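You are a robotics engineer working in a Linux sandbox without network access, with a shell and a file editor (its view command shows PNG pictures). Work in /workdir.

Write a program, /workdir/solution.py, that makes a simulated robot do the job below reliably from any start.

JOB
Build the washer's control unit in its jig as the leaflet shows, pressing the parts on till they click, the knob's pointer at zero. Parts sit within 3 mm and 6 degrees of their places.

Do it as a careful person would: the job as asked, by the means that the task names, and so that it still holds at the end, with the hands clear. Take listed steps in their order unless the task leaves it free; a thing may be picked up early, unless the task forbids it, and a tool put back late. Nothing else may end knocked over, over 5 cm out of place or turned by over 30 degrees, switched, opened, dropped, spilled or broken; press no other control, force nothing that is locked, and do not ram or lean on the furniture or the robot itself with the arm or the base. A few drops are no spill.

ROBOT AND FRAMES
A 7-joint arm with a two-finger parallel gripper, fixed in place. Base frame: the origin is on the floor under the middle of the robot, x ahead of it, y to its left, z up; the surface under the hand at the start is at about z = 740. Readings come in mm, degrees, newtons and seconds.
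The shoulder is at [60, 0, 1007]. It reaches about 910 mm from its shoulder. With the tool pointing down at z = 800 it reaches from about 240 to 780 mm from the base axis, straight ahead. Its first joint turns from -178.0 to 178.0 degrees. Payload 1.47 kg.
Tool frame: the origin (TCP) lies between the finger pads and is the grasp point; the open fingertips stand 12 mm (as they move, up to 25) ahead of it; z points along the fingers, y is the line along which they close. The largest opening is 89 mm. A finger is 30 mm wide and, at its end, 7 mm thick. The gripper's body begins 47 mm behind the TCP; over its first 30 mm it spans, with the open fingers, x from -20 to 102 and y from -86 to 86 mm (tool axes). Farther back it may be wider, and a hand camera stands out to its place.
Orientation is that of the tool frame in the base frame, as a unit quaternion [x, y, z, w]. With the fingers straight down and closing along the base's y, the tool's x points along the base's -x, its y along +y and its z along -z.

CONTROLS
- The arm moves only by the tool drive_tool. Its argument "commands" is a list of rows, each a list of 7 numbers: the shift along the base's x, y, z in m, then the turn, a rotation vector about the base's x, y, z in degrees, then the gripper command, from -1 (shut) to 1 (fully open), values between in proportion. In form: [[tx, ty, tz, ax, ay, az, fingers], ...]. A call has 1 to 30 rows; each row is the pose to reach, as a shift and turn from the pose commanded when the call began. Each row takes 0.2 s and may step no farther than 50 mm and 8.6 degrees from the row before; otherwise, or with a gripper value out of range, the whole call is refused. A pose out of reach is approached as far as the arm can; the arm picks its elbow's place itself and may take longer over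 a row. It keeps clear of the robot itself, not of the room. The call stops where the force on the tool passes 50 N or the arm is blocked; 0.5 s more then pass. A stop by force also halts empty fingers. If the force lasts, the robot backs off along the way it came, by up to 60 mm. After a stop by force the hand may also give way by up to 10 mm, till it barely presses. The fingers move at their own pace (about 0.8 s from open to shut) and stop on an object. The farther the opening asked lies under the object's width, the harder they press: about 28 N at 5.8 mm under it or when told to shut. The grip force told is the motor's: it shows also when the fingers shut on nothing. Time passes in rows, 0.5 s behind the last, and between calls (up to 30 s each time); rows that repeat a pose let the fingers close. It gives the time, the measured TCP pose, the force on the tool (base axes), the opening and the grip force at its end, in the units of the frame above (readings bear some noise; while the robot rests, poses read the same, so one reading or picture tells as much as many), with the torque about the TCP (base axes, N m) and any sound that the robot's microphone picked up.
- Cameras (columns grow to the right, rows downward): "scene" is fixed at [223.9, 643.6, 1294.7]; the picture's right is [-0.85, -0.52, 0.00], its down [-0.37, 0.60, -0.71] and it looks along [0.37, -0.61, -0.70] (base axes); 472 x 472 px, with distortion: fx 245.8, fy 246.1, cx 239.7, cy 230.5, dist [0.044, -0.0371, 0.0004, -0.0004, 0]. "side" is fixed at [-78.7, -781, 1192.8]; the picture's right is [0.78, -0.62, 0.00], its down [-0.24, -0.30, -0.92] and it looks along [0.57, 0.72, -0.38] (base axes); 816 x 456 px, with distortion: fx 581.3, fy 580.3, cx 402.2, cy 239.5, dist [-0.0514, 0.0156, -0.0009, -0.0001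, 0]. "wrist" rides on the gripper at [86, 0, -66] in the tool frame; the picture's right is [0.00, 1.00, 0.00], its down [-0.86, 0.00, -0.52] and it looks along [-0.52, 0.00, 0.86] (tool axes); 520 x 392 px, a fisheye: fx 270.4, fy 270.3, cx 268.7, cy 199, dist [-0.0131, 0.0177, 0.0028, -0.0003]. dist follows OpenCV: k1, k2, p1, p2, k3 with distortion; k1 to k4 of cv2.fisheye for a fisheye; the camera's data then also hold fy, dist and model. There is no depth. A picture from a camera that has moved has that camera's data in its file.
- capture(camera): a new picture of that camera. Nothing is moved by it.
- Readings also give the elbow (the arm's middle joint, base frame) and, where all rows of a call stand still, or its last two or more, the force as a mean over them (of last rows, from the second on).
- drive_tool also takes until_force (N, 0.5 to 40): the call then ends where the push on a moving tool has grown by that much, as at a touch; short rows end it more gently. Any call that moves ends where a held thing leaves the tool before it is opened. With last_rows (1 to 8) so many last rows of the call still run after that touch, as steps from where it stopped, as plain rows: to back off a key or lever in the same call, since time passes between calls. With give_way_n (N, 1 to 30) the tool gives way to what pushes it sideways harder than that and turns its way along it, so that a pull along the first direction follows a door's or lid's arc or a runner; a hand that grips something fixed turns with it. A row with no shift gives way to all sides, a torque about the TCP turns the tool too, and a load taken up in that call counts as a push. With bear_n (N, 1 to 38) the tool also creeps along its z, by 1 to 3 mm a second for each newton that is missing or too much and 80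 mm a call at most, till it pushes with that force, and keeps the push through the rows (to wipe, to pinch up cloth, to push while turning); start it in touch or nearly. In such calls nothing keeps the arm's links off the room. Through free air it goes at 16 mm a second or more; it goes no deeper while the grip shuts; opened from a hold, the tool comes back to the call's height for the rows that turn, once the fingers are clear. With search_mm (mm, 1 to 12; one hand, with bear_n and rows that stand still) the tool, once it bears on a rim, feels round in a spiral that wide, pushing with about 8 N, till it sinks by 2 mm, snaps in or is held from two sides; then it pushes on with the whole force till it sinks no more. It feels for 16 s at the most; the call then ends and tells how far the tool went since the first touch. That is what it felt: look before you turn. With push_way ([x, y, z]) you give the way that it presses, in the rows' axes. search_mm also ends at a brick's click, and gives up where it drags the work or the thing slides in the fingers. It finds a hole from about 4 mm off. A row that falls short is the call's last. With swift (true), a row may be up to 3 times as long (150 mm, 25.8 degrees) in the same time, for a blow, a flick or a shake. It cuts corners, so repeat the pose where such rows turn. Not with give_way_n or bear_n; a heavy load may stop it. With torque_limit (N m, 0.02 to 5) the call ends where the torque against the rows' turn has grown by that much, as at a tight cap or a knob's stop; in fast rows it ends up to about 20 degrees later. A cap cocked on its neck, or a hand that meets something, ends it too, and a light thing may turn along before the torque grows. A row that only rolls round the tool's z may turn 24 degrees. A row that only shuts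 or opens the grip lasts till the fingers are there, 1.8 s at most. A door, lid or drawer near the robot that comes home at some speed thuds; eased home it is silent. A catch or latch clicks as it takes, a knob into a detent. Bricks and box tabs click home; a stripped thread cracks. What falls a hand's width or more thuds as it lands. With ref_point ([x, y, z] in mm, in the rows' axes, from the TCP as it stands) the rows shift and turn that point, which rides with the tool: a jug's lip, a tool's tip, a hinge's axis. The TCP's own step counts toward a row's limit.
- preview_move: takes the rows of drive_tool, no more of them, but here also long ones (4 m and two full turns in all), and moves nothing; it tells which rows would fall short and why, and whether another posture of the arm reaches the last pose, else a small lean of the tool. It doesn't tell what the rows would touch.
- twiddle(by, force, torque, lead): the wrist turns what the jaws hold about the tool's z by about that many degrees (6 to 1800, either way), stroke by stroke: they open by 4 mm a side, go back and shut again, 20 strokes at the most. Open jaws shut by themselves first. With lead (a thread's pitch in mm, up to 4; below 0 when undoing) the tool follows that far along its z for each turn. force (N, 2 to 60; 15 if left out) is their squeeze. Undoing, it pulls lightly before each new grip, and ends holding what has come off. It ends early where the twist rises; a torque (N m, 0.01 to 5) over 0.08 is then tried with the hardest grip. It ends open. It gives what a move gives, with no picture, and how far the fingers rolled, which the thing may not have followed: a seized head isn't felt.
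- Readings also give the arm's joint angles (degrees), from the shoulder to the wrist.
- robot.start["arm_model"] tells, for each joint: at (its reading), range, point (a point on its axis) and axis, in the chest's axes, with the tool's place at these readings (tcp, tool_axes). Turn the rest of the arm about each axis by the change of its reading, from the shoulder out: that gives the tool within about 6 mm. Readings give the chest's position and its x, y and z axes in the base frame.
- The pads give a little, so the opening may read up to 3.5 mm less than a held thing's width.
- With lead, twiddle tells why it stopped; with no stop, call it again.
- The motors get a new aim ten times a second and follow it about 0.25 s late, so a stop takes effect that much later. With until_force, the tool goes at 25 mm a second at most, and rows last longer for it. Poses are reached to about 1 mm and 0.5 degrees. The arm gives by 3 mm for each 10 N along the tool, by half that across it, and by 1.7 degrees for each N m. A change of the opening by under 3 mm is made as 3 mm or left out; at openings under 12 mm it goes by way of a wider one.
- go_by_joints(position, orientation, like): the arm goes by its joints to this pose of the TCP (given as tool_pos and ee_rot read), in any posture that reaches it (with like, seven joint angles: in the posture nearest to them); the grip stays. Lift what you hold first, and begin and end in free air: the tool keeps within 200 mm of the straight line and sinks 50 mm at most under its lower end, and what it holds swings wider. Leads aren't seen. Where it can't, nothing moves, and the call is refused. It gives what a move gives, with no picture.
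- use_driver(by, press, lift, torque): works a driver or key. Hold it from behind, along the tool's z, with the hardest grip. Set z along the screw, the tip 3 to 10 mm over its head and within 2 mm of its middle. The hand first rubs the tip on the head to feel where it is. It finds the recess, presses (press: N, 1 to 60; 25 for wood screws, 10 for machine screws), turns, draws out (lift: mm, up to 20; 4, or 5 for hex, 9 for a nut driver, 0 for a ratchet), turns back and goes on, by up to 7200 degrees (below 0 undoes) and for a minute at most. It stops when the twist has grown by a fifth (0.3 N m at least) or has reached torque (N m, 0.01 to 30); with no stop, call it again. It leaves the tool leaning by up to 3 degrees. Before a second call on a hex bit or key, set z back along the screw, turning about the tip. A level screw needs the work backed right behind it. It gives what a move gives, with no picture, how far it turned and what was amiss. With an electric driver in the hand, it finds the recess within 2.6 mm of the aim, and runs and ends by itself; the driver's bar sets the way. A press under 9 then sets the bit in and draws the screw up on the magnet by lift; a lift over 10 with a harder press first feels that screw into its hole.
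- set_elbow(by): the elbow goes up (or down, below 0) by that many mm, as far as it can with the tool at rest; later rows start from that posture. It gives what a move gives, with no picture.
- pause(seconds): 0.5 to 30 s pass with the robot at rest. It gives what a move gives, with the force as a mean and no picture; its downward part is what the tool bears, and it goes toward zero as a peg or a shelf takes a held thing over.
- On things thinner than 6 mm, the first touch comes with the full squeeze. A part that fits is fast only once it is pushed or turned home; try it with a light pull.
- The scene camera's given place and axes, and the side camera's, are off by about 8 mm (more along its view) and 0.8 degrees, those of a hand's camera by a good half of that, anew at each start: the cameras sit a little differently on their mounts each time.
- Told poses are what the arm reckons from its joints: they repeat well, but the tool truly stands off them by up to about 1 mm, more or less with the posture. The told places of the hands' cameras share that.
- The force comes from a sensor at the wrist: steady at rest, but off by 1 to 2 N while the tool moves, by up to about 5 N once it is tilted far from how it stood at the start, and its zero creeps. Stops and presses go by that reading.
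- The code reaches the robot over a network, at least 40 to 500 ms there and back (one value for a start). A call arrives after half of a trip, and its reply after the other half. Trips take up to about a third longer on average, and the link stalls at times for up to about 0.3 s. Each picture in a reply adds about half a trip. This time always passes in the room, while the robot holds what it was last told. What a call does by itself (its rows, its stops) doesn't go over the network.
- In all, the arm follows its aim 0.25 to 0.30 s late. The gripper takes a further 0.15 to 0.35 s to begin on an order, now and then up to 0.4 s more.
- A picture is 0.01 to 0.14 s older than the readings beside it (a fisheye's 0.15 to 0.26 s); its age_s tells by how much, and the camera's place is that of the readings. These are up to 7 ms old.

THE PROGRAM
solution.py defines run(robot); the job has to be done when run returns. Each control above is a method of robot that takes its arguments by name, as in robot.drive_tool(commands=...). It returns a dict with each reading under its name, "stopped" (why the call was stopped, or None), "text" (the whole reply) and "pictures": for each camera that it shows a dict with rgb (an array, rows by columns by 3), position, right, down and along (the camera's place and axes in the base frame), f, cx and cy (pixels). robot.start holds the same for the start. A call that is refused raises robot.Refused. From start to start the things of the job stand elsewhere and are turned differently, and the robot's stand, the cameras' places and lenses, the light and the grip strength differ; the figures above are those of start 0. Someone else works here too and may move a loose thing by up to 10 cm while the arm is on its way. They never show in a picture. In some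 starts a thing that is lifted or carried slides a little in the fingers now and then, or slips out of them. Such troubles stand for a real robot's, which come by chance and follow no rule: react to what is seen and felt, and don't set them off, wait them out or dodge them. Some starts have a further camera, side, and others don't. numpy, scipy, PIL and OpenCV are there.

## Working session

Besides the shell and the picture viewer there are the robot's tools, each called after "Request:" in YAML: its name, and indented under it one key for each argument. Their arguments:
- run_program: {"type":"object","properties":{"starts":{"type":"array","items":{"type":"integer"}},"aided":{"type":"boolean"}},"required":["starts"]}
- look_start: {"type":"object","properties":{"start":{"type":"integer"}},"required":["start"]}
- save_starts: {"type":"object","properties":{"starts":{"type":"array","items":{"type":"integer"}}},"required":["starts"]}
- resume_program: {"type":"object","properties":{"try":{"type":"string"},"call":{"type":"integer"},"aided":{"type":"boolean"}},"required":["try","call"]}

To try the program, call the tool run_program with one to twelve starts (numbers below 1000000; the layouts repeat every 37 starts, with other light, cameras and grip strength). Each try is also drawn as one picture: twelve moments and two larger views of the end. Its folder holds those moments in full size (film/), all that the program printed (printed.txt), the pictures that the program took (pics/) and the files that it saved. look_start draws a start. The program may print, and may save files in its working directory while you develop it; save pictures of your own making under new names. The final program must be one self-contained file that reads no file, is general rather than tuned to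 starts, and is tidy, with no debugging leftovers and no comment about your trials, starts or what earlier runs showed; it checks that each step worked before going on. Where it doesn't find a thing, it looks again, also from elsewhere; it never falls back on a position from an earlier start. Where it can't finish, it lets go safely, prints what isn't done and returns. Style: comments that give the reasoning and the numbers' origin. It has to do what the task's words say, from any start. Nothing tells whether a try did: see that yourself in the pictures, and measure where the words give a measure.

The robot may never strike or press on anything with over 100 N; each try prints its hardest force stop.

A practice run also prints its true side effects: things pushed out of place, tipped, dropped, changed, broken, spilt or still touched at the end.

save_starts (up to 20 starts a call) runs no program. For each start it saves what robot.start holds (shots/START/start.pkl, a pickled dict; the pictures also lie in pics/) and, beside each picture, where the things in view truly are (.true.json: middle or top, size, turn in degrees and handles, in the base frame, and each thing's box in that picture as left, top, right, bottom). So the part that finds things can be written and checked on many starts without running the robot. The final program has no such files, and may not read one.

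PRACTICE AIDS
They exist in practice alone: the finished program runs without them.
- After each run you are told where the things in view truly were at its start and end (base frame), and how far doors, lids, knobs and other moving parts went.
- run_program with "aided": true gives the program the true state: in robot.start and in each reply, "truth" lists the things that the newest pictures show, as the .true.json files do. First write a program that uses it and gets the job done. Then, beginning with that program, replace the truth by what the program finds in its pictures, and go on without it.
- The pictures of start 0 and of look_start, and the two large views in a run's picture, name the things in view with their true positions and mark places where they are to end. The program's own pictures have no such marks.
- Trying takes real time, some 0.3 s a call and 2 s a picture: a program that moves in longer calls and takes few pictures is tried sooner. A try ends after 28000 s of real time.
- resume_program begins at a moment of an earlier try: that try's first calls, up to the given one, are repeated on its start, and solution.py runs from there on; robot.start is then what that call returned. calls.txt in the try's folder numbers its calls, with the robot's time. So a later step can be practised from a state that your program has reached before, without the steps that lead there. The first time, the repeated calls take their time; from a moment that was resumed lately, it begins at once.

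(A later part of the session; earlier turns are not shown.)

```bash
cd /workdir && cat src/e_fit.py src/f_parts.py
```

```text
# ---------------------------------------------------------------- fitting shapes to pictures

class Edges:
    """A shape's edges as predicted in one view, and where the picture really has them."""

    STEP = 0.5      # pixels between the samples across an edge
    FAINT = 3.0     # tone steps per pixel that grain and soft shadows reach

    def __init__(self, view, shape, frame, reach, covers=()):
        points, tangents, number, brighter = shape.edges(apply(inverse(frame), view.eye))
        world = apply(frame, points)
        seen = view.shows(world, 0.5)
        for cover, where in covers:
            to_cover = inverse(where)
            seen &= ~cover.hides(apply(to_cover, view.eye), apply(to_cover, world), 0.5)
        pixels = view.project(world)
        along = (view.project(world + 0.1 * tangents @ frame[:3, :3].T) - pixels) * 10
        stretch = np.linalg.norm(along, axis=1)
        # An edge that points at the camera shrinks to nothing and tells nothing.
        scale = view.focal[0] / np.linalg.norm(world - view.eye, axis=1)
        seen &= stretch > 0.25 * scale
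        self.view, self.points, self.number, self.brighter = view, points[seen], number[seen], brighter[seen]
        self.normals = along[seen, ::-1] / stretch[seen, None] * (1, -1)
        self.pixels, self.reach = pixels[seen], reach
        self.foreshortening = np.minimum(1, stretch[seen] / scale[seen])
        if len(self.points):
            self.contrast = self.contrast_across()
            self.offset, self.strength = self.nearest_edge()
            self.weight = self.foreshortening / (1 + (1.5 * self.FAINT / self.strength) ** 2)

    def contrast_across(self):
        """For each sample, the picture's slope at each step from -reach to +reach."""
        across = np.arange(-self.reach - self.STEP, self.reach + 1.5 * self.STEP, self.STEP)
        profile = self.view.sample(self.pixels[:, None] + across[None, :, None] * self.normals[:, None])
        slope = profile[:, 2:] - profile[:, :-2]
        # Averaging with the neighbours on the same edge lifts faint edges out of the grain.
        total, count = slope.copy(), np.ones(len(slope))
        for k in (1, 2):
            near = np.linalg.norm(self.pixels[k:] - self.pixels[:-k], axis=1) < 12
            same = (self.number[k:] == self.number[:-k]) & near
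            total[k:] += slope[:-k] * same[:, None, None]
            total[:-k] += slope[k:] * same[:, None, None]
            count[k:] += same
            count[:-k] += same
        slope = total / count[:, None, None]
        # Shadows change the brightness alone, so a change of colour counts double.
        grey = slope.mean(2, keepdims=True)
        size = np.sqrt(grey[..., 0] ** 2 + 4 * ((slope - grey) ** 2).mean(2))
        return size * (grey[..., 0] * self.brighter[:, None] >= 0)

    def nearest_edge(self):
        """The offset and strength of the peak of contrast that is both near and clear."""
        size = self.contrast
        inner, across = size[:, 1:-1], np.arange(1, size.shape[1] - 1) * self.STEP - self.reach
        peak = (inner >= size[:, :-2]) & (inner >= size[:, 2:])
        merit = peak * inner / (inner + 2 * self.FAINT) * np.exp(-0.5 * (across / (0.8 * self.reach)) ** 2)
        best, row = merit.argmax(1), np.arange(len(size))
        left, middle, right = size[row, best], size[row, best + 1], size[row, best + 2]
        fraction = np.clip(0.5 * (left - right) / np.minimum(left - 2 * middle + right, -1e-6), -0.5, 0.5)
        return across[best] + fraction * self.STEP, middle * (merit.max(1) > 0) + 1e-6

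    def travel(self, frame, camera=None):
        """How many pixels each sample moves across its edge if the shape is at this frame."""
        return ((self.view.project(apply(frame, self.points), camera) - self.pixels) * self.normals).sum(1)

    def misses(self, frame, camera=None):
        return self.travel(frame, camera) - self.offset

    def support(self, frame):
        """For each sample, how well (0 to 1) the picture bears the edge out."""
        return np.exp(-0.5 * (self.misses(frame) / 0.9) ** 2) / (1 + (self.FAINT / self.strength) ** 2)


def slopes_of(function, state):
    base = function(state)
    return base, np.stack([(function(state + probe) - base) / 0.01 for probe in np.eye(len(state)) * 0.01], 1)


def robust_step(misses, weight, state, spread, softness):
    """Gauss-Newton on edge misses: outliers fade out, and the spread holds the state near zero."""
    base, slopes = slopes_of(misses, state)
    step = np.zeros(len(state))
    for _ in range(4):
        trust = weight / (1 + ((base + slopes @ step) / softness) ** 2) ** 2
        normal = slopes.T @ (slopes * trust[:, None]) + np.diag(1 / spread ** 2)
        step = -np.linalg.solve(normal, slopes.T @ (trust * base) + state / spread ** 2)
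    return state + step


def fit(view, shape, frame, play, axes=np.eye(3), covers=()):
    """Moves a shape till its edges match the picture. Returns its frame and the support (0 to 1).

    play tells how far it may shift along and turn about the given axes, which pass
    through its origin; up to three of the six may be other than zero.
    """
    free, pivot = np.flatnonzero(play), pose(frame[:3, 3], axes)
    play = np.array(play, float)[free]

    def moved(state):
        step = np.zeros(6)
        step[free] = state
        return nudged(pivot, step) @ inverse(pivot) @ frame

    # Parallel edges a few pixels apart make false matches, so a grid of
    # poses, about a pixel apart, is tried first.
    edges = Edges(view, shape, frame, 24, covers)
    if len(edges.points) < 12:
        return frame, 0.0
    some = slice(None, None, len(edges.points) // 400 + 1)
    slopes = slopes_of(lambda state: edges.travel(moved(state)), 0 * play)[1][some]
    counts = np.clip(np.percentile(np.abs(slopes), 90, axis=0) * play, 1, 12).astype(int)
    grid = np.array(list(product(*(np.linspace(-p, p, 2 * n + 1) for p, n in zip(play, counts)))))
    column = np.clip(np.rint((slopes @ grid.T + edges.reach) / edges.STEP), 0, edges.contrast.shape[1] - 1)
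    merit = edges.contrast[some] / (edges.contrast[some] + 2 * edges.FAINT)
    merit = np.average(np.take_along_axis(merit, column.astype(int), 1), 0, edges.foreshortening[some])
    # The slight pull to the middle settles the directions that no edge tells about.
    state = grid[(merit - 0.01 * np.abs(grid / play).sum(1)).argmax()]

    for reach in (3, 2, 2):
        edges = Edges(view, shape, moved(state), reach, covers)
        if len(edges.points) < 12:
            return frame, 0.0
        state = robust_step(lambda s: edges.misses(moved(s)), edges.weight, state, play, reach / 2.5)
    return moved(state), float(np.average(edges.support(moved(state)), weights=edges.foreshortening))


def fit_mount(views, shape, frame):
    """The camera's mounting error, and the flat pose of a shape, from views of it from several sides.

    Returns both and the support.
    """
    frames = []
    for view in views:
        rough = fit(view, shape, frame, (16, 16, 0, 0, 0, 3))[0]
        frames.append(fit(view, shape, rough, (4, 4, 12, 0, 0, 0))[0])
    state = np.zeros(9)
    spread = np.array([6, 6, 6, 0.6, 0.6, 0.6, 10, 10, 2])    # the task's figures, and the survey's error
    mount = lambda s: nudged(np.eye(4), s[:6])
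    placed = lambda s: nudged(frame, (s[6], s[7], 0, 0, 0, s[8]))
    for reach, softness in ((3, 30), (4, 2), (3, 1.2), (2, 0.8), (2, 0.8)):
        edges = [Edges(view, shape, where, reach) for view, where in zip(views, frames)]
        edges = [e for e in edges if len(e.points)]
        state = robust_step(lambda s: np.concatenate([e.misses(placed(s), e.view.told @ mount(s)) for e in edges]),
                            np.concatenate([e.weight for e in edges]), state, spread, softness)
        frames = [placed(state)] * len(views)
        for view in views:
            view.remount(mount(state))
    return mount(state), placed(state), float(np.concatenate([e.support(placed(state)) for e in edges]).mean())


# ---------------------------------------------------------------- the kit
# The sizes were measured on the parts, in pictures from several sides. Each
# frame has its origin under the middle of the thing and the axes of the built
# unit: x to the right as seen from the jig's label, y to the rear, z up.

def jig_shape():
    shape = Shape(2).box(0, 0, 299.4, 114, 0, 8).rectangle(0, -49.7, 100, 12, 8)
    shape.box(136.3, 0, 11.8, 84.2, 8, 20)
    for i, j in CORNERS:
        shape.circle(141 * i, 48.2 * j, 8, 9).box(121.3 * i, 35.9 * j, 18, 12.4, 8, 20)
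    for side in (-1, 1):
        shape.box(-136.3, 25.05 * side, 11.8, 34.1, 8, 20)      # the notch for the tab lies between
        shape.line((112.2 * side, -29, 11), (112.2 * side, 29, 11))
    return shape


def housing_shape():
    shape = Shape(2).box(0, 0, 259.4, 59.4, 0, 10.5, hollow=True).box(-139.2, 0, 19, 12, 1.5, 9.3)
    # The top of the lip catches more light than what lies on either side of it.
    shape.rectangle(0, 0, 251.4, 51.5, 16.4, 1).rectangle(0, 0, 247.4, 47.6, 16.4, -1)
    for side in (-1, 1):
        shape.solid(0, 24.8 * side, 251.4, 2, 0, 16.4).solid(124.7 * side, 0, 2, 51.5, 0, 16.4)
        for x in (37, 43, 109, 115):        # the edges of the ribs that bear the board
            shape.line((x * side, -23, 6), (x * side, 23, 6))
    return shape


def board_shape():
    shape = Shape(1.5).solid(0, 0, 229, 46, 0, 2).box(-41.5, 0, 23, 22, 2, 20)
    shape.outline([(-122.75, -23), (122.75, -23), (122.75, 23), (-114.75, 23), (-122.75, 15)], 2)
    shape.drum(-109, 0, 7.5, 2, 6).box(-74, 0, 12, 12, 2, 6).box(0, 0, 32, 10, 2, 6).drum(38, 0, 7.5, 2, 6)
    for x in (62, 86, 110):
        shape.box(x, 0, 8, 12, 2, 6)
    return shape


def fascia_shape():
    shape = Shape(1.5).box(0, 0, 259, 59, 0, 19.7).circle(-74, 0, 10.5, 19.7, -1)
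    shape.circle(-74, 0, 32, 24, -1).circle(-74, 0, 35, 24, 1).rectangle(0, 0, 39.2, 17, 24, -1)
    for x in (-114, 46, 68, 90, 112):       # the rings printed round the buttons, 1 mm wide
        shape.circle(x, 0, 16.1, 19.7, 1).circle(x, 0, 18.1, 19.7, -1)
    return shape


def display_shape():
    shape = Shape().box(0, 0, 43.6, 21.7, 0, 17)
    for x in (-13.9, -5, 5, 13.9):
        shape.rectangle(x, 0, 6.2, 12.4, 17)
    return shape


def cap_shape():
    return Shape(0.7).drum(0, 0, 14.1, 0, 12, bevel=1.2)


@dataclass(eq=False)
class Kind:
    """A kind of part."""
    name: str
    shape: Shape
    size: tuple         # length, width and height
    tint: tuple         # blueness, greenness and brightness against the mat
    period: float       # the turn after which it looks and fits the same; 0: any turn
    tips: float         # how high over its foot the fingertips stay, to clear what surrounds its seat
    round: bool = False
    body: tuple = None  # what the fingers take, if not the whole: middle x, length, width, height
    mark: tuple = None  # a point and its tint, which tell one end from the other

    def __post_init__(self):
        self.body = self.body or (0, *self.size)

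    @property
    def long(self):
        return self.size[0] > 200


HOUSING = Kind('housing', housing_shape(), (259.4, 59.4, 16.4), (-0.38, 0, 0.25), 360, 2,
               body=(0, 259.4, 59.4, 10.5), mark=((-141, 0, 9), (-0.37, 0, -0.5)))
BOARD = Kind('circuit board', board_shape(), (245.5, 46, 20), (-0.3, 0.5, -0.2), 360, 6,
             body=(-41.5, 23, 22, 20), mark=((-41.5, 7, 20), (-1.6, 0.4, 0.1)))    # its transformer
FASCIA = Kind('fascia', fascia_shape(), (259, 59, 27), (-0.42, 0, 0.7), 360, 4,
              body=(0, 259, 59, 19.7), mark=((-74, 0, 19), (-0.35, 0, -0.8)))
CAPACITOR = Kind('capacitor', Shape(0.7).drum(0, 0, 16, 0, 17.5, bevel=1).circle(0, 0, 12.2, 17.5),
                 (16, 16, 17.5), (-0.28, -0.3, 0), 0, 8.5, round=True)
SELECTOR = Kind('selector switch', Shape(0.7).box(0, 0, 22, 22, 0, 14).drum(0, 0, 5.8, 14, 36),
                (22, 22, 36), (-0.55, 0.03, 0.5), 90, 4, body=(0, 22, 22, 14))
DISPLAY = Kind('display module', display_shape(), (43.6, 21.7, 17), (-0.42, 0, -0.55), 180, 6)
BUZZER = Kind('buzzer', Shape(0.7).drum(0, 0, 12.6, 0, 14.7, bevel=0.6).circle(0, 0, 2.8, 14.7),
              (12.6, 12.6, 14.7), (-0.37, 0, -0.75), 0, 5, round=True)
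RELAY = Kind('relay', Shape(0.7).box(0, 0, 15, 19, 0, 16.8), (15, 19, 16.8), (-1.65, 0.03, -0.05), 180, 8)
RING = Kind('dial ring', Shape().drum(0, 0, 43.5, 0, 8.8).circle(0, 0, 35.4, 8.8),
            (43.5, 43.5, 8.8), (-0.4, 0, 0.2), 0, 1.8, round=True)
BEZEL = Kind('display bezel', Shape().box(0, 0, 49.8, 27.7, 0, 8.9).rectangle(0, 0, 38.2, 16.3, 8.9),
             (49.8, 27.7, 8.9), (-0.36, 0, -0.7), 180, 1.8)
KNOB = Kind('programme knob', Shape().drum(0, 0, 27.2, 0, 24, bevel=1).rectangle(0, 7.1, 2.2, 10, 24),
            (27.2, 27.2, 24), (-0.42, 0, 0.7), 360, 11, round=True, mark=((0, 8, 24), (-1.0, -0.25, 0.2)))
RED_CAP = Kind('red cap', cap_shape(), (14.1, 14.1, 12), (-1.35, -0.45, -0.25), 0, 2.5, round=True)
GREY_CAP = Kind('grey cap', cap_shape(), (14.1, 14.1, 12), (-0.37, 0, 0.12), 0, 2.5, round=True)
GREEN_CAP = Kind('green cap', cap_shape(), (14.1, 14.1, 12), (-0.1, 0.6, -0.25), 0, 2.5, round=True)
JIG = Kind('jig', jig_shape(), (299.4, 114, 20), (-0.45, 0, 0.3), 360, 0,
           mark=((42, -49.7, 8), (-1.6, 0.4, 0.2)))

# The leaflet stands on the bench like an easel: 420 mm wide, 315 mm up its
# face, leaning back by 32 degrees. Its frame is at the middle of its foot.
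LEAFLET_LEAN = spin(x=-32)
LEAFLET = Shape(3).line((-210, 0, 1), (210, 0, 1))
LEAFLET.line((-210, 0, 1), apply(LEAFLET_LEAN, (-210, 0, 120))).line((210, 0, 1), apply(LEAFLET_LEAN, (210, 0, 120)))

# The leaflet's steps: each part, what it goes onto, and its seat there (x and height).
STEPS = (
    (HOUSING, JIG, 0, 11), (BOARD, HOUSING, 0, 6),
    (CAPACITOR, BOARD, -109, 2), (SELECTOR, BOARD, -74, 2),
    (DISPLAY, BOARD, 0, 2), (BUZZER, BOARD, 38, 2),
    (RELAY, BOARD, 62, 2), (RELAY, BOARD, 86, 2), (RELAY, BOARD, 110, 2),
    (FASCIA, HOUSING, 0, 11.3),
    (RING, FASCIA, -74, 20), (BEZEL, FASCIA, 0, 20), (KNOB, FASCIA, -74, 20.7),
    (RED_CAP, FASCIA, -114, 20), (GREY_CAP, FASCIA, 46, 20), (GREY_CAP, FASCIA, 68, 20),
    (GREY_CAP, FASCIA, 90, 20), (GREEN_CAP, FASCIA, 112, 20))
SMALL_KINDS = tuple(dict.fromkeys(step[0] for step in STEPS if not step[0].long))
```

```bash
cd /workdir && cat src/g_bench.py src/h_kin.py
```

```text
# ---------------------------------------------------------------- what lies on the bench

def foreign(tints):
    """Which tints, taken against the mat, are not the mat's.

    Grey differs from the blue by 0.37; shadows darken the mat by up to 0.5.
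    """
    return (np.hypot(tints[..., 0], 1.5 * tints[..., 1]) > 0.17) | (np.abs(tints[..., 2]) > 0.6)


def misfit(tints, tint):
    """How unlike a tint others are; about 1 for the same paint. Strong colours vary more."""
    spread = 0.07 + 0.2 * np.abs(np.hypot(tint[0] + 0.4, tint[1]))
    return np.linalg.norm((tints - tint) / (spread, spread, 0.3), axis=-1)


@dataclass(eq=False)
class Thing:
    kind: Kind
    frame: np.ndarray
    belief: float = 1.0
    distance: float = 0.0       # from the camera, when it was fitted

    @property
    def middle(self):
        return apply(self.frame, (0, 0, self.kind.body[3] / 2))

    @property
    def upright(self):
        return self.frame[2, 2] > 0.9


class Plan:
    """The bench from above, pieced together from the nearest picture of each cell."""

    CELL = 4.0

    def __init__(self, views, middle, half, z):
        steps = np.arange(-half, half, self.CELL)
        self.cells = np.stack(np.broadcast_arrays(middle[0] + steps, middle[1] + steps[:, None], z), -1)
        self.tints = np.zeros(self.cells.shape, np.float32)
        nearest = np.full(self.cells.shape[:2], 700.0)
        for view in views:
            distance = np.linalg.norm(self.cells - view.eye, axis=-1)
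            better = distance < nearest
            better[better] = view.shows(self.cells[better], 4)
            self.tints[better] = view.sample(view.project(self.cells), view.tints)[better]
            nearest[better] = distance[better]
        self.known = nearest < 700
        self.mat = np.float32(self.known * np.where(foreign(self.tints), -1, 1))

    def alike(self, tint):
        return np.float32(np.maximum(np.exp(-0.25 * misfit(self.tints, tint) ** 2), 0.3) * (self.mat < 0) - (self.mat > 0))

    def match(self, patches, period):
        """The flat frame at which the patches (map, x, y, length, width) have the best mean, and that mean."""
        steps = np.arange(-72, 73) * self.CELL
        offsets = np.stack(np.meshgrid(steps, steps), -1)
        best = (-1.0, None)
        for yaw in range(0, period, 3):
            local = offsets @ turn((0, 0, yaw))[:2, :2]
            kernels = {}
            for values, x, y, length, width in patches:
                inside = np.all(np.abs(local - (x, y)) <= (length / 2, width / 2), axis=-1)
                kernels.setdefault(id(values), [values, 0])[1] += inside / inside.sum() / len(patches)
            score = sum(cv2.filter2D(values, -1, kernel, borderType=cv2.BORDER_CONSTANT)
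                        for values, kernel in kernels.values())
            if score.max() > best[0]:
                best = (float(score.max()), flat(*self.cells.reshape(-1, 3)[score.argmax()], yaw))
        return best[1], best[0]

    def outline(self):
        """The mat's outline: the hull of its largest piece."""
        _, labels, stats, _ = cv2.connectedComponentsWithStats(
            cv2.erode(np.uint8(self.mat > 0), np.ones((3, 3))))
        return cv2.convexHull(np.float32(self.cells[labels == 1 + stats[1:, 4].argmax()][:, :2]))


class Bench:
    """What is known of the bench: its height, the jig, the leaflet and the loose parts."""

    def __init__(self, level):
        self.level = level
        self.mat = self.edge = self.jig = self.leaflet = None
        self.things = []

    def learn_mat(self, views):
        """The mat is the bluest large area; green and purple things are left out first."""
        tints = np.vstack([view.tints[:240:4, ::4].reshape(-1, 3) for view in views])
        tints = tints[np.abs(tints[:, 1]) < 0.1]
        self.mat = np.median(tints[tints[:, 0] > np.percentile(tints[:, 0], 80)], 0)
        for _ in range(3):
            self.mat = np.median(tints[np.linalg.norm((tints - self.mat)[:, :2], axis=1) < 0.12], 0)

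    def balance(self, view):
        """Takes a picture's tints against the mat in it: the exposure changes from one to the next."""
        same = np.linalg.norm((view.tints - self.mat)[..., :2], axis=-1) < 0.12
        view.tints = view.tints - np.float32(np.median(view.tints[same], 0) if same.sum() > 2000 else self.mat)
        return view

    def on_mat(self, point, margin=0.0):
        return cv2.pointPolygonTest(self.edge, (float(point[0]), float(point[1])), True) >= margin

    def find_long(self, kind, plan, views):
        """A long thing: a strip of its paint with mat all round, borne out by its edges."""
        length, width, _ = kind.size
        inner = (plan.alike(kind.tint), 0, 0, length - 8, width - 8)
        patches = [inner] * 4
        for side in (-1, 1):
            patches += [(plan.mat, 0, side * (width / 2 + 14), length, 12),
                        (plan.mat, side * (length / 2 + 20), 0, 24, width)]
        frame, score = plan.match(patches, 180)
        frame[2, 3] = self.level
        point, tint = kind.mark
        ends = [frame, frame @ spin(z=180)]
        frame = min(ends, key=lambda end: self.mark_misfit(apply(end, point), tint, views, 8))
        frame, support = self.refit(kind.shape, frame, views, (12, 10, 0, 0, 0, 4))
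        return Thing(kind, frame, support) if score > 0.6 and support > 0.4 else None

    @staticmethod
    def mark_misfit(point, tint, views, play):
        """How unlike the tint the best spot within the play round a point is, in the nearest picture of it."""
        around = point + np.array([(x, y, 0) for x, y in product(np.linspace(-play, play, 9), repeat=2)])
        views = [view for view in views if view.shows(around).all()]
        if not views:
            return 3.0
        view = min(views, key=lambda view: np.linalg.norm(view.eye - point))
        return np.percentile(misfit(view.sample(view.project(around)[None], view.tints)[0], tint), 5)

    def find_leaflet(self, plan, views):
        """The leaflet's foot: 420 mm of paper with mat in front of it and at both ends."""
        paper = -plan.mat
        frame, score = plan.match([(paper, -105, 16, 210, 24), (paper, 105, 16, 210, 24), (plan.mat, 0, -16, 420, 24),
                                   (plan.mat, -238, 6, 32, 24), (plan.mat, 238, 6, 32, 24)], 360)
        frame[2, 3] = self.level
        return self.refit(LEAFLET, frame, views, (16, 10, 0, 0, 0, 4))[0] if score > 0.7 else None

    @staticmethod
    def refit(shape, frame, views, play):
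        """Fits a shape in the picture that shows the most of it, from nearest."""
        points = apply(frame, np.vstack(shape.points)[::9])
        view = max(views, key=lambda view: view.shows(points).mean() - np.linalg.norm(view.eye - frame[:3, 3]) / 1000)
        return fit(view, shape, frame, play, frame[:3, :3])

    def update(self, view):
        """Brings the small parts up to date with a picture."""
        unlike_mat = cv2.dilate(np.uint8(foreign(view.tints)), np.ones((5, 5)))
        for thing in list(self.things):
            points = apply(thing.frame, np.vstack(thing.kind.shape.points)[::3])
            if view.shows(points, 4).all() and view.sample(view.project(points)[None], unlike_mat).mean() < 0.5:
                self.things.remove(thing)
        for middle, mask in self.spots(view):
            distance = np.linalg.norm(middle - view.eye)
            known = [thing for thing in self.things if np.linalg.norm((thing.middle - middle)[:2]) < 16]
            # A part is fitted anew only if it has moved or is now seen from much nearer.
            if any(np.linalg.norm((thing.middle - middle)[:2]) < 6 and thing.distance < 1.2 * distance for thing in known):
                continue
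            thing = self.recognise(view, mask)
            if thing and thing.belief > 0.3:
                thing.distance = distance
                self.things = [other for other in self.things if other not in known] + [thing]

    def spots(self, view):
        """The patches of a picture that are as large as a small part and have mat all round."""
        _, labels, stats, _ = cv2.connectedComponentsWithStats(np.uint8(foreign(view.tints)))
        for label in np.flatnonzero((stats[:, 4] > 25) & (stats[:, 4] < 15000)):
            mask = labels == label
            points = view.on_level(np.argwhere(mask)[:, ::-1], self.level + 8)
            middle = points.mean(0)
            if (5 < np.linalg.norm(points - middle, axis=1).max() < 55 and self.on_mat(middle, -10)
                    and np.linalg.norm(middle - view.eye) < 520 and view.shows(points[::3], 4).all()):
                yield middle, mask

    def recognise(self, view, mask):
        """The kind and pose that explain a spot best, by its paint, its outline and its edges."""
        depth = cv2.distanceTransform(np.uint8(mask), cv2.DIST_L2, 3)
        tint = view.tints[depth >= min(2.5, 0.6 * depth.max())].mean(0)
        filled = cv2.fillConvexPoly(np.zeros(mask.shape, np.uint8), cv2.convexHull(cv2.findNonZero(np.uint8(mask))), 1)
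        centre = np.argwhere(mask)[:, ::-1].mean(0)
        span = np.sqrt(filled.sum()) / view.focal[0] * np.linalg.norm(view.on_level(centre, self.level) - view.eye)
        found = []
        for kind in SMALL_KINDS:
            unlike = misfit(tint, kind.tint)
            if unlike > 3.5 or not 0.55 < span / np.sqrt(kind.size[0] * kind.size[1]) < 1.8:
                continue
            for rest, period in rests(kind):
                height = apply(rest, (0, 0, kind.body[3] / 2))[2]
                for yaw in np.arange(0, period or 1, 30):
                    frame = flat(*view.on_level(centre, self.level + height)[:2], self.level, yaw) @ rest
                    frame, support = fit(view, kind.shape, frame, (4, 4, 0, 0, 0, 16 if period else 0))
                    belief = support * self.overlap(view, kind, frame, filled) * np.exp(-0.04 * unlike ** 2)
                    if kind.mark:
                        belief *= 0.6 + 0.4 * np.exp(-0.1 * self.mark_misfit(apply(frame, kind.mark[0]), kind.mark[1], [view], 1) ** 2)
                    found.append(Thing(kind, frame, belief))
        return max(found, key=lambda thing: thing.belief, default=None)

    @staticmethod
    def overlap(view, kind, frame, filled):
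        """The share that the hull of a shape's picture and a filled spot have in common."""
        hull = cv2.convexHull(np.int32(16 * view.project(apply(frame, np.vstack(kind.shape.points)))))
        own = cv2.fillConvexPoly(np.zeros_like(filled), hull, 1, shift=4)
        return (own & filled).sum() / (own | filled).sum()


def rests(kind):
    """The ways in which a part can lie: its frame over a spot of the bench, and the period of its yaw."""
    ways = [(np.eye(4), kind.period)]
    if kind is SELECTOR:
        ways.append((shift(-kind.body[3] / 2, 0, kind.body[1] / 2) @ spin(y=90), 360))
    return ways

# ---------------------------------------------------------------- the arm

class Kinematics:
    """The arm's joints, from the model in robot.start."""

    # With the elbow bent less than 42 degrees the arm is within 10 mm of full
    # stretch and no longer follows a straight line well.
    LEAST_BEND = 42.0

    def __init__(self, start):
        model, chest = start['arm_model'], np.array(start['chest position'])
        self.at = np.array(model['at'])
        self.low, self.high = np.array(model['range']).T + [[3], [-3]]
        self.low[3] = self.LEAST_BEND
        self.points = np.array(model['point']) + chest
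        self.axes = np.array(model['axis']) / np.linalg.norm(model['axis'], axis=1, keepdims=True)
        self.tool = pose(np.array(model['tcp']) + chest, np.array(model['tool_axes']).T)
        self.shoulder = self.points[0]

    def forward(self, joints):
        """The tool's pose, and each joint's place and axis."""
        rotation, offset, points, axes = np.eye(3), np.zeros(3), [], []
        for point, axis, angle in zip(self.points, self.axes, joints - self.at):
            points.append(rotation @ point + offset)
            axes.append(rotation @ axis)
            own = turn(axis * angle)
            offset = offset + rotation @ (point - own @ point)
            rotation = rotation @ own
        return pose(offset, rotation) @ self.tool, np.array(points), np.array(axes)

    def bearing(self, point):
        return heading(point - self.shoulder)

    def radius(self, point):
        return float(np.linalg.norm((point - self.shoulder)[:2]))

    def at_polar(self, radius, bearing, z):
        return np.array([*(self.shoulder + radius * direction(bearing))[:2], z])

    def solve(self, tool):
        """The elbow-up posture that reaches a pose, or None. The third joint stays at zero."""
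        bearing = self.bearing(tool[:3, 3])
        roll = wrap(bearing - heading(tool[:3, 1]) - 90)
        joints, moving = np.array([bearing, 25, 0, 110, 0, 45, roll], float), [0, 1, 3, 4, 5, 6]
        for _ in range(25):
            reached, points, axes = self.forward(joints)
            # 200 mm of lever put turns and shifts on one scale.
            error = np.r_[tool[:3, 3] - reached[:3, 3], 200 * np.radians(turn_of(tool[:3, :3] @ reached[:3, :3].T))]
            if np.linalg.norm(error) < 0.3:
                joints[[0, 4, 6]] = wrap(joints[[0, 4, 6]])
                return joints if np.all((joints >= self.low) & (joints <= self.high)) else None
            slopes = np.vstack([np.cross(axes, reached[:3, 3] - points).T, 200 * axes.T])[:, moving]
            step = np.degrees(np.linalg.solve(slopes.T @ slopes + 30 * np.eye(6), slopes.T @ error))
            joints[moving] += step * min(1, 30 / np.abs(step).max())
        return None


def hand(position, yaw, lean=0.0):
    """A tool pose, fingers down, with the camera on the side that yaw names.

    A lean above zero swings the fingertips toward that side and raises the camera.
    """
    return flat(*position, yaw) @ spin(y=-lean) @ spin(x=180)


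class Arm:
    """The robot's controls in terms of poses."""

    def __init__(self, robot):
        self.robot, self.reply = robot, robot.start
        self.kinematics = Kinematics(robot.start)
        self.aim = self.tool
        self.fingers = 1.0
        self.mount = np.eye(4)
        self.clicks = 0

    @property
    def tool(self):
        return pose(self.reply['tool_pos'], Rotation.from_quat(self.reply['ee_rot']).as_matrix())

    @property
    def opening(self):
        return self.reply['grip_width']

    @property
    def joints(self):
        return np.array(self.reply['joint angles'])

    def note(self, reply):
        self.reply = reply
        self.clicks += any(line.startswith('heard') and ('snap' in line or 'click' in line)
                           for line in reply['text'].splitlines())
        if reply['stopped']:
            self.aim = self.tool
        return not reply['stopped']

    def drive(self, poses, **options):
        """One row for each pose. Tells whether the call ran to its end."""
        rows = [[*((p - self.aim)[:3, 3] / 1000), *turn_of(p[:3, :3] @ self.aim[:3, :3].T), self.fingers]
                for p in poses]
        reply = self.robot.drive_tool(commands=[[float(x) for x in row] for row in rows], **options)
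        self.aim = poses[-1]
        return self.note(reply)

    def line(self, target, step=25.0, **options):
        """A straight move. The last row is repeated, so that the arm is at rest for a picture."""
        start = self.aim
        offset, swing = (target - start)[:3, 3], turn_of(target[:3, :3] @ start[:3, :3].T)
        count = int(max(np.linalg.norm(offset) / step, np.linalg.norm(swing) / 7)) + 1
        poses = [pose(start[:3, 3] + offset * k / count, turn(swing * k / count) @ start[:3, :3])
                 for k in range(1, count + 1)] + [target]
        return all(self.drive(poses[k:k + 30], **options) for k in range(0, len(poses), 30))

    def stay(self, rows, **options):
        return self.drive([self.aim] * rows, **options)

    def open_to(self, opening):
        """Sets the opening that the following rows ask for; the command is linear in it."""
        self.fingers = float(np.clip(opening / 44.4 - 1, -1, 1))

    def settle(self, target):
        """Moves to a pose more closely than one move does: friction leaves the joints up to 1 mm short."""
        self.line(target)
        for _ in range(4):
            offset, swing = (target - self.tool)[:3, 3], turn_of(target[:3, :3] @ self.tool[:3, :3].T)
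            if np.linalg.norm(offset[:2]) < 0.25 and np.linalg.norm(swing) < 0.2:
                return
            self.drive([pose(self.aim[:3, 3] + 0.8 * offset, turn(0.8 * swing) @ self.aim[:3, :3])] * 2)

    def by_joints(self, joints):
        target = self.kinematics.forward(joints)[0]
        try:
            reply = self.robot.go_by_joints(
                position=target[:3, 3].tolist(), like=joints.tolist(),
                orientation=Rotation.from_matrix(target[:3, :3]).as_quat().tolist())
        except self.robot.Refused:
            return self.line(target, 40)
        self.aim = target
        return self.note(reply)

    def look(self):
        reply = self.robot.capture(camera='wrist')
        return View(reply['pictures']['wrist'], self.tool, self.opening, self.mount)
```

```bash
cd /workdir && cat src/i_plan.py src/j_build.py
```

```text
# ---------------------------------------------------------------- planning

def lattice(xs, ys, zs):
    return np.array(list(product(xs, ys, zs)), float)


def hand_points(opening):
    """Points on the outside of the fingers, the body and the camera, in the tool frame."""
    tip, inner = tip_depth(opening), opening / 2
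    half = np.vstack([
        lattice(np.linspace(-15, 15, 5), (inner, inner + 7.5), tip - np.array([0, 8, 16, 28])),
        lattice((-19, 0, 19), (inner + 20, inner + 36), (tip - 42,)),
        lattice((-20, 10, 40, 70, 102), (0, 43, 86), (-47, -77)),
        lattice((-40, 35, 110), (0, 43, 86), (-85, -120)),
        lattice((-45, 45), (0, 55), (-170,))])
    return np.vstack([half, half * (1, -1, 1)])


def clearance(points, obstacles):
    """The least distance of points from boxes and drums (frame at the middle, half sizes, round)."""
    least = np.inf
    for frame, half, is_round in obstacles:
        local = np.abs(apply(inverse(frame), points))
        if is_round:
            local = np.c_[np.hypot(local[:, 0], local[:, 1]), 0 * local[:, 1], local[:, 2]]
        over = local - half
        least = min(least, (np.linalg.norm(np.maximum(over, 0), axis=1) + np.minimum(over.max(1), 0)).min())
    return least


def bulk(kind, frame):
    """A thing as an obstacle."""
    length, width, height = kind.size
    tab = 19 if kind is HOUSING else 0
    return frame @ shift(-tab / 2, 0, height / 2), np.array([length + tab, width, height]) / 2, kind.round


def bulk_points(kind, frame):
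    middle, half, _ = bulk(kind, frame)
    return apply(middle, lattice(*(np.linspace(-h, h, int(h / 6) + 2) for h in half)))


@dataclass
class Grasp:
    tool: np.ndarray
    width: float
    use: str            # 'seat': straight to its seat; 'flip': to stand it up; 'shift': to lay it nearer
    cost: float = 0.0
    slack: float = 12.0  # how much wider than the part the fingers come

    @property
    def opening(self):
        return self.width + self.slack


class Planner:
    """Chooses grasps, resting places and routes that the arm reaches and that touch nothing."""

    TRAVEL = 150.0      # the TCP's height in transit: the fingertips pass 58 mm over the finished unit
    APPROACH = 32.0     # the last stretch to a part goes along the fingers

    def __init__(self, kinematics, bench):
        self.kinematics, self.bench = kinematics, bench

    def raised(self, tool):
        return shift(z=max(0.0, self.bench.level + self.TRAVEL - tool[2, 3])) @ tool

    def furniture(self):
        bench = self.bench
        fixed = [(pose(self.kinematics.shoulder - 150 * UP), np.array([100, 100, 260]), True)]    # the arm's foot
        if bench.leaflet is not None:
            fixed.append((bench.leaflet @ LEAFLET_LEAN @ shift(0, 90, 155), np.array([218, 96, 168]), False))
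        if bench.jig is not None:
            fixed.append(bulk(JIG, bench.jig))
            fixed.append((bench.jig @ shift(z=34), np.array([130, 30, 34]), False))     # room for the unit
        return fixed

    def obstacles(self, but=None):
        return self.furniture() + [bulk(thing.kind, thing.frame) for thing in self.bench.things if thing is not but]

    def arm_clearance(self, joints, obstacles):
        """How far the forearm and wrist, taken as 55 mm thick all round, are from the bench and obstacles."""
        _, points, _ = self.kinematics.forward(joints)
        points = np.vstack([np.linspace(points[3], points[5], 7), np.linspace(points[5], points[6], 3)])
        return min(clearance(points, obstacles[1:]), points[:, 2].min() - self.bench.level) - 55

    def room(self, tool, opening, obstacles):
        """The hand's clearance on its way in to a pose; None if the arm can't work there."""
        own = hand_points(opening)
        points = apply(tool, np.vstack([own - (0, 0, back) for back in (0, 16, self.APPROACH)]))
        room = clearance(points, obstacles)
        body = apply(tool, own[own[:, 2] < -30])
        if room < 0.5 or body[:, 2].min() < self.bench.level + 8:
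            return None
        joints = self.kinematics.solve(tool)
        if joints is None or self.arm_clearance(joints, obstacles) < 10:
            return None
        return room if self.kinematics.solve(self.hover(tool)) is not None else None

    def hover(self, tool):
        return self.raised(tool @ shift(z=-110))

    def set_down(self, tool, width, height):
        """The tool moved up or down till the lowest corner of the shut fingers is so high over the bench."""
        corners = apply(tool, lattice((-15, 15), (-width / 2 - 4, width / 2 + 4), (tip_depth(width),)))
        return shift(z=self.bench.level + height - corners[:, 2].min()) @ tool

    def grasps(self, thing):
        """All the ways of taking a thing, with a cost for leaning."""
        kind, frame = thing.kind, thing.frame
        x, length, width, height = kind.body
        middle = apply(frame, (x, 0, height / 2))
        across = heading(frame[:3, 1]) - 90
        ways = [(middle, across + turned, width, True, 12) for turned in (0, 180)]
        if thing.upright and kind.round:
            ways += [(middle, across + turned, width, not kind.period, 12) for turned in range(15, 360, 15) if turned != 180]
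        elif thing.upright and not kind.long:
            ways += [(middle, across + turned, length, kind.period == 90, 12) for turned in (90, 270)]
        elif thing.upright and kind is FASCIA:
            # Side-on at the end of the reach, the hand leans too far for the whole width:
            # one finger then goes into the window, and the 21 mm of rail are pinched.
            ways += [(apply(frame, (0, 19 * side, 0)), across + turned, 21, False, 7)
                     for side in (-1, 1) for turned in (0, 180)]
        for point, yaw, span, fits_seat, slack in ways:
            if thing.upright and fits_seat:
                yield Grasp(self.set_down(hand(point, yaw), span, kind.tips), span, 'seat')
            if not thing.upright and abs(frame[2, 2]) < 0.3:
                yield self.flip(thing, middle, yaw, span)
            top = kind.body[3] if thing.upright else 2 * (middle[2] - self.bench.level)
            low = 2 if not kind.long else kind.tips if slack == 12 else 8
            for lean, side in product((-20, -10, 0, 10, 20, 28, 36, 44, 52), (0, -8, 8, -16, 16, -24, 24)):
                # A sideways lean lifts one fingertip; it still has to reach 6 mm down the part.
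                if side and (kind.round or low + (span + 4) * np.sin(np.radians(abs(side))) > top - (6 if slack == 12 else 0)):
                    continue
                tool = hand(point, yaw, lean) @ spin(x=side)
                # Leaning, the pad's lower corner is brought to the part, rather than its middle.
                touch = apply(tool, (np.clip(-lean / 2, -10, 10), 0, tip_depth(span) - 4))
                tool = self.set_down(shift(*(point - touch)[:2]) @ tool, span, low)
                yield Grasp(tool, span, 'shift', 200 + abs(lean) + 2 * abs(side) + 40 * (slack < 12), slack)

    def flip(self, thing, middle, yaw, span):
        """A grasp of a lying part from its top end, such that a quarter turn stands it up.

        The turn is shared out as 28 and 62 degrees of lean: on the camera's side the
        hand can't go lower than that. The fingers' end cuts across the part's corner,
        2 mm inside both the side that lies on the bench and the foot.
        """
        camera_at_top = direction(yaw) @ thing.frame[:3, 2] > 0
        tool = self.set_down(hand(middle, yaw, -28 if camera_at_top else 62), span, 2)
        corners = apply(inverse(thing.frame) @ tool, lattice((-15, 15), (0,), (tip_depth(span),)))
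        return Grasp(shift(*thing.frame[:3, 2] * (2 - corners[:, 2].min())) @ tool, span, 'flip', 100)

    def plan(self, thing, joints):
        """The best grasp and, unless it serves for the seat, where to set the thing down. None if there is none."""
        obstacles, best = self.obstacles(but=thing), None
        for grasp in sorted(self.grasps(thing), key=lambda grasp: grasp.cost):
            if best and grasp.cost >= best[0]:
                break
            room = self.room(grasp.tool, grasp.opening, obstacles)
            if room is None:
                continue
            roll = self.kinematics.solve(grasp.tool)[6]
            cost = grasp.cost + 6 * max(0.0, 8 - room) + (abs(roll) + abs(roll - joints[6])) / 30
            if best is None or cost < best[0]:
                place = None if grasp.use == 'seat' else self.resting_place(thing, grasp)
                if grasp.use == 'seat' or place is not None:
                    best = (cost, grasp, place)
        return best and best[1:]

    def resting_place(self, thing, grasp):
        """A free spot within easy reach where the grasp can leave the thing and the next can take it."""
        kinematics, bench = self.kinematics, self.bench
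        held, obstacles = inverse(grasp.tool) @ thing.frame, self.obstacles(but=thing)
        rest = np.eye(4) if grasp.use == 'flip' else shift(*-thing.middle[:2], -bench.level) @ thing.frame
        spots = [kinematics.at_polar(radius, bearing, bench.level)
                 for radius in range(360, 661, 30) for bearing in range(-90, 121, 4)]
        for spot in sorted((spot for spot in spots if bench.on_mat(spot, 60)),
                           key=lambda spot: np.linalg.norm(spot - thing.middle) + abs(kinematics.radius(spot) - 520)):
            if clearance(spot[None] + 8 * UP, obstacles) < 40:
                continue
            outward = kinematics.bearing(spot) - yaw_of(rest @ inverse(held))
            for turned in (0, 30, -30, 60, -60, 90, -90):
                frame = flat(*spot, outward + turned) @ rest
                points = bulk_points(thing.kind, frame)
                if (clearance(points, obstacles) > 28 and all(bench.on_mat(p, 30) for p in points[[0, -1]])
                        and (self.room(frame @ inverse(held), grasp.opening, obstacles) or 0) > 8
                        and any(later.use != 'shift' and self.room(later.tool, later.opening, obstacles)
                                for later in self.grasps(Thing(thing.kind, frame)))):
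                    return frame
        return None

    def route(self, start, end, points):
        """Postures from one to the other, such that the points (tool frame) clear the furniture.

        The arm may go directly, draw in before or after it swings round, or both.
        """
        furniture, tucked = self.furniture(), self.kinematics.solve(
            hand(self.kinematics.at_polar(430, 0, self.bench.level + self.TRAVEL + 30), 0))
        facing = lambda posture, other: np.r_[other[0], posture[1:6], other[6]]
        routes = []
        for stops in ([], [facing(end, start)], [facing(start, end)], [facing(tucked, start), facing(tucked, end)]):
            stops = [start, *stops, end]
            postures = np.vstack([np.linspace(a, b, int(np.abs(b - a).max() / 6) + 2) for a, b in zip(stops, stops[1:])])
            swept = np.vstack([apply(self.kinematics.forward(posture)[0], points) for posture in postures])
            routes.append((min(clearance(swept, furniture), swept[:, 2].min() - self.bench.level - 30), stops))
            if routes[-1][0] > 25:
                break
        stops = max(routes, key=lambda route: route[0])[1]
        # go_by_joints keeps within 200 mm of the straight line, which holds for swings of up to 70 degrees.
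        return [posture for a, b in zip(stops, stops[1:])
                for posture in np.linspace(a, b, int(abs(b[0] - a[0]) / 70) + 2)[1:]]


# ---------------------------------------------------------------- the job

class Stuck(Exception):
    """The job can't go on."""


class Builder:
    CAMERA = np.array([86, 0, -66])     # in the tool frame, from the task

    def __init__(self, robot):
        self.arm = Arm(robot)
        self.kinematics = self.arm.kinematics
        self.bench = Bench(level=740.0)     # the task's rough figure, till the fingers have felt it
        self.planner = Planner(self.kinematics, self.bench)
        self.unit = []      # the parts in the jig, as things
        self.held = None    # the part in the fingers, with its frame in the tool's

    def say(self, *words):
        pass

    # ------------------------------------------------------------ moving and looking

    def travel(self, target):
        """Straight up, by the joints to over the target, and straight down."""
        arm, planner = self.arm, self.planner
        if arm.aim[2, 3] < planner.raised(arm.aim)[2, 3] - 1:
            arm.line(planner.raised(arm.aim), 40)
        points = hand_points(arm.opening)[::3]
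        if self.held:
            points = np.vstack([points, bulk_points(self.held.kind, self.held.frame)[::5]])
        posture = self.kinematics.solve(planner.raised(target))
        if posture is None:
            return False
        return all(arm.by_joints(stop) for stop in planner.route(arm.joints, posture, points)) and arm.line(target, 40)

    def look(self):
        view = self.bench.balance(self.arm.look())
        if not self.held:
            self.bench.update(view)
        return view

    def sweep(self, offset=0.0):
        """Pictures of all that the arm reaches: a near and a far ring, from 330 mm over the bench."""
        views = []
        self.arm.open_to(89)
        for radius, lean, bearings in ((390, 15, range(-50, 91, 35)), (530, 43, range(95, -56, -30))):
            for bearing in np.array(bearings) + offset:
                eye = self.kinematics.at_polar(radius, bearing, self.bench.level + 330)
                if self.travel(hand(eye, bearing, lean) @ shift(*-self.CAMERA)):
                    views.append(self.arm.look())
        return views

    def take_stock(self, views):
        """Finds the loose parts in a sweep's pictures."""
        bench = self.bench
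        plan = Plan(views, self.kinematics.shoulder, 960, bench.level + 8)
        wanted = [kind for kind in (HOUSING, BOARD, FASCIA) if not self.in_unit(kind)]
        bench.things = [thing for thing in (bench.find_long(kind, plan, views) for kind in wanted) if thing]
        for view in views:
            bench.update(view)
        return plan

    def in_unit(self, kind):
        return next((thing for thing in self.unit if thing.kind is kind), None)

    def survey(self):
        bench = self.bench
        for offset in (0, 17, -17):
            views = self.sweep(offset)
            bench.learn_mat(views)
            views = [bench.balance(view) for view in views]
            plan = Plan(views, self.kinematics.shoulder, 960, bench.level + 8)
            jig, bench.leaflet = bench.find_long(JIG, plan, views), bench.find_leaflet(plan, views)
            if jig and self.calibrate(jig.frame):
                break
        else:
            raise Stuck('the jig was not found')
        for view in views:
            view.remount(self.arm.mount)
        bench.edge = plan.outline()
        plan = self.take_stock(views)
        bench.leaflet = bench.find_leaflet(plan, views)

    def calibrate(self, jig):
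        """Feels the jig's height, and finds how the camera sits from pictures of the jig."""
        arm, bench = self.arm, self.bench
        yaw, views = yaw_of(jig), []
        for x, height, turned, lean in ((-30, 150, 0, 0), (-90, 70, 0, 0), (0, 150, 90, 25), (90, 70, 180, 0), (30, 150, 180, 0)):
            if self.travel(hand(apply(jig, (x, 0, 8)), yaw + turned, lean) @ shift(z=-height)):
                views.append(arm.look())
        arm.open_to(18)
        plate = hand(apply(jig, (0, 0, 8 + tip_depth(18))), yaw + 180)
        arm.line(shift(z=15) @ plate, 40)
        touched = not arm.line(shift(z=-15) @ plate, 3, until_force=3)
        # The arm gives by 0.3 mm for each newton, and the readings tell that.
        level = arm.tool[2, 3] - tip_depth(arm.opening) - 8
        arm.line(shift(z=30) @ plate)
        if not touched:
            return False
        bench.level = jig[2, 3] = level
        mount, frame, support = fit_mount(views, JIG.shape, jig)
        self.say('calibrated', level, mount[:3, 3], turn_of(mount), frame[:2, 3], yaw_of(frame), support)
        if support > 0.5:
            arm.mount, bench.jig = mount, frame
            self.unit = [Thing(JIG, frame)]
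        return support > 0.5

    # ------------------------------------------------------------ picking up

    def find(self, kind):
        """The loose part of this kind that is nearest to the jig; if none is known, the bench is searched again."""
        for offset in (None, 17, -17, 0):
            if offset is not None:
                self.take_stock([self.bench.balance(view) for view in self.sweep(offset)])
            things = [thing for thing in self.bench.things if thing.kind is kind]
            if things:
                return min(things, key=lambda thing: gap(thing.frame, self.bench.jig) - 300 * thing.belief)
        raise Stuck(f'no {kind.name} was found')

    def look_again(self, thing):
        """The part as a new picture shows it, or None if it is not there."""
        bench, kind = self.bench, thing.kind
        thing.distance = np.inf
        view = self.look()
        if kind.long:
            seen = bench.find_long(kind, Plan([view], thing.middle, 300, bench.level + 8), [view])
        else:
            near = [other for other in bench.things if other.kind is kind and gap(other.frame, thing.frame) < 130]
            seen = min(near, key=lambda other: gap(other.frame, thing.frame), default=None)
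            if seen is thing:
                # It makes no spot of its own when it joins a finger or a neighbour in the picture.
                thing.frame, support = fit(view, kind.shape, thing.frame, (6, 6, 0, 0, 0, 12 if kind.period else 0))
                seen = thing if support > 0.55 else None
        bench.things = [other for other in bench.things if other not in (thing, seen)] + ([seen] if seen else [])
        return seen

    def fetch(self, kind):
        """Takes a part as its seat needs it, first standing it up or bringing it nearer if need be."""
        arm, planner, thing = self.arm, self.planner, None
        for _ in range(12):
            thing = thing or self.find(kind)
            plan = planner.plan(thing, arm.joints)
            if plan is None:
                raise Stuck(f'the {kind.name} is out of reach')
            arm.open_to(plan[0].opening)
            hover = planner.hover(plan[0].tool)
            thing = self.travel(hover) and self.look_again(thing)
            plan = thing and planner.plan(thing, arm.joints)
            self.say('seen', kind.name, thing, plan)
            if not plan:
                continue
            grasp, place = plan
            # The picture must be fresh when the fingers go down; after a long way, another is taken.
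            step = inverse(hover) @ planner.hover(grasp.tool)
            if np.linalg.norm(step[:3, 3]) > 45 or np.linalg.norm(turn_of(step)) > 25 or not self.grip(thing, grasp):
                continue
            if place is None:
                return
            thing = self.lay_down(place, grasp.opening)
        raise Stuck(f'the {kind.name} could not be picked up')

    def grip(self, thing, grasp):
        arm = self.arm
        arm.open_to(grasp.opening)
        before = grasp.tool @ shift(z=-self.planner.APPROACH)
        arm.line(before, 35)
        # A stop within 2 mm of the end is the fingertips on the mat, not on a part.
        if not arm.line(grasp.tool, 5, until_force=5):
            if np.linalg.norm((grasp.tool - arm.tool)[:3, 3]) > 2.5:
                self.say('descent stopped', arm.reply['text'])
                arm.line(before)
                return False
            arm.line(shift(z=1) @ arm.tool)
        arm.open_to(0)
        arm.stay(1)
        self.say('gripped', arm.opening, grasp.width, arm.reply['grasp_force'], (inverse(grasp.tool) @ arm.tool)[:3, 3])
        if abs(arm.opening - grasp.width) > 3.5:
            arm.open_to(max(arm.opening + 6, grasp.opening))
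            arm.stay(1)
            arm.line(before)
            return False
        # The pads centre and square the part; along them, it stays where it was.
        along = (inverse(arm.tool) @ grasp.tool)[:3, 3] * (1, 0, 1)
        self.held = Thing(thing.kind, shift(*along) @ inverse(grasp.tool) @ thing.frame)
        self.width = arm.opening
        self.bench.things.remove(thing)
        return True

    def lay_down(self, place, opening):
        """Sets the held part down on the bench, by touch. Returns it as a loose thing."""
        arm, kind = self.arm, self.held.kind
        tool = place @ inverse(self.held.frame)
        if self.travel(shift(z=20) @ tool):
            arm.line(shift(z=-4) @ tool, 4, until_force=4)
            self.say('laid', (arm.tool - tool)[:3, 3], arm.reply['force'], arm.opening)
        thing = Thing(kind, place)
        self.let_go(opening)
        self.bench.things.append(thing)
        return thing

    def let_go(self, opening):
        arm = self.arm
        arm.open_to(opening)
        arm.stay(1)
        self.held = None
        arm.line(arm.aim @ shift(z=-self.planner.APPROACH), 16)

    # ------------------------------------------------------------ fitting

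    def covers(self, but):
        return [(thing.kind.shape, thing.frame) for thing in self.unit + [self.carried()] if thing and thing is not but]

    def carried(self):
        return self.held and Thing(self.held.kind, self.arm.tool @ self.held.frame)

    def refit_base(self, view, base):
        """The housing and what is in it have a millimetre of play, so they are measured before each part."""
        frame, support = fit(view, base.kind.shape, base.frame, (2.5, 2.5, 0, 0, 0, 0.8), base.frame[:3, :3], self.covers(base))
        self.say('base', base.kind.name, (inverse(base.frame) @ frame)[:2, 3], yaw_of(inverse(base.frame) @ frame), support)
        if support > 0.45:
            base.frame = frame

    def refit_held(self, view):
        held, tool = self.held, self.arm.tool
        for play in ((5, 0, 5, 0, 10, 0), (4, 1, 0, 0, 0, 3 if held.kind.period else 0)):
            frame, support = fit(view, held.kind.shape, tool @ held.frame, play, tool[:3, :3])
            change = inverse(tool) @ frame
            self.say('held', (change - held.frame)[:3, 3], turn_of(change[:3, :3] @ held.frame[:3, :3].T), support)
        if support > 0.45:
            held.frame = change

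    def seated(self, seat):
        """The tool's pose with the held part on the seat: fingers across the unit, the camera over its middle."""
        held, kind = self.held.frame, self.held.kind
        turns = np.arange(0, 360, kind.period) if kind.period else [
            half - yaw_of(inverse(held)) for half in (0, 180)]
        inward = -np.sign(apply(inverse(self.bench.jig), seat[:3, 3])[0] + 5) * seat[:3, 0]
        return max((seat @ spin(z=turned) @ inverse(held) for turned in turns), key=lambda tool: tool[:3, 0] @ inward)

    def insert(self, kind, base, x, z):
        """Sets the held part on its seat and presses it home."""
        arm = self.arm
        if not self.travel(shift(z=24) @ self.seated(base.frame @ shift(x, 0, z))):
            self.say('travel stopped', arm.reply['text'])
            return False
        view = self.look()
        self.refit_base(view, base)
        self.refit_held(view)
        target = self.seated(base.frame @ shift(x, 0, z))
        height = lambda: arm.tool[2, 3] - target[2, 3]
        state = lambda name: self.say(name, (inverse(target) @ arm.tool)[:3, 3] * (1, 1, -1), turn_of(inverse(target) @ arm.tool), arm.reply['force'], arm.clicks - clicks, arm.opening)
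        clicks = arm.clicks
        arm.settle(shift(z=17) @ target)
        state('settled')
        arm.line(shift(z=-21) @ arm.aim, 3, until_force=4)
        state('touch')
        arm.stay(5, bear_n=14, give_way_n=1)
        state('light')
        if height() > 2.8:
            arm.stay(3, bear_n=14, search_mm=4)
            state('search')
            self.say(arm.reply['text'].splitlines()[:2])
        for force in (28, 37):
            if height() < 2.8 and arm.clicks == clicks and (force < 30 or kind not in (HOUSING, BOARD)):
                arm.stay(5, bear_n=force, give_way_n=1)
                state('press')
        arm.stay(4, bear_n=1, give_way_n=1)
        state('unloaded')
        home = arm.clicks > clicks or kind in (HOUSING, BOARD) and height() < 1.8
        if home:
            self.unit.append(self.carried())
            self.unit[-1].frame = base.frame @ shift(x, 0, z)
            self.let_go(self.width + 8)
        else:
            arm.line(shift(z=24) @ target)
        return home

    def build(self, step):
        kind, onto, x, z = step
        self.fetch(kind)
        for _ in range(3):
            if self.insert(kind, self.in_unit(onto), x, z):
                break
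        else:
            raise Stuck(f'the {kind.name} did not go home')
        if kind.long:
            self.travel(self.planner.raised(self.arm.aim))
            self.refit_base(self.look(), self.unit[-1])


def run(robot):
    builder, done = Builder(robot), 0
    try:
        builder.survey()
        for step in STEPS:
            builder.build(step)
            done += 1
    except Stuck as trouble:
        print(f'Stopped: {trouble}. Not fitted:', ', '.join(step[0].name for step in STEPS[done:]))
```

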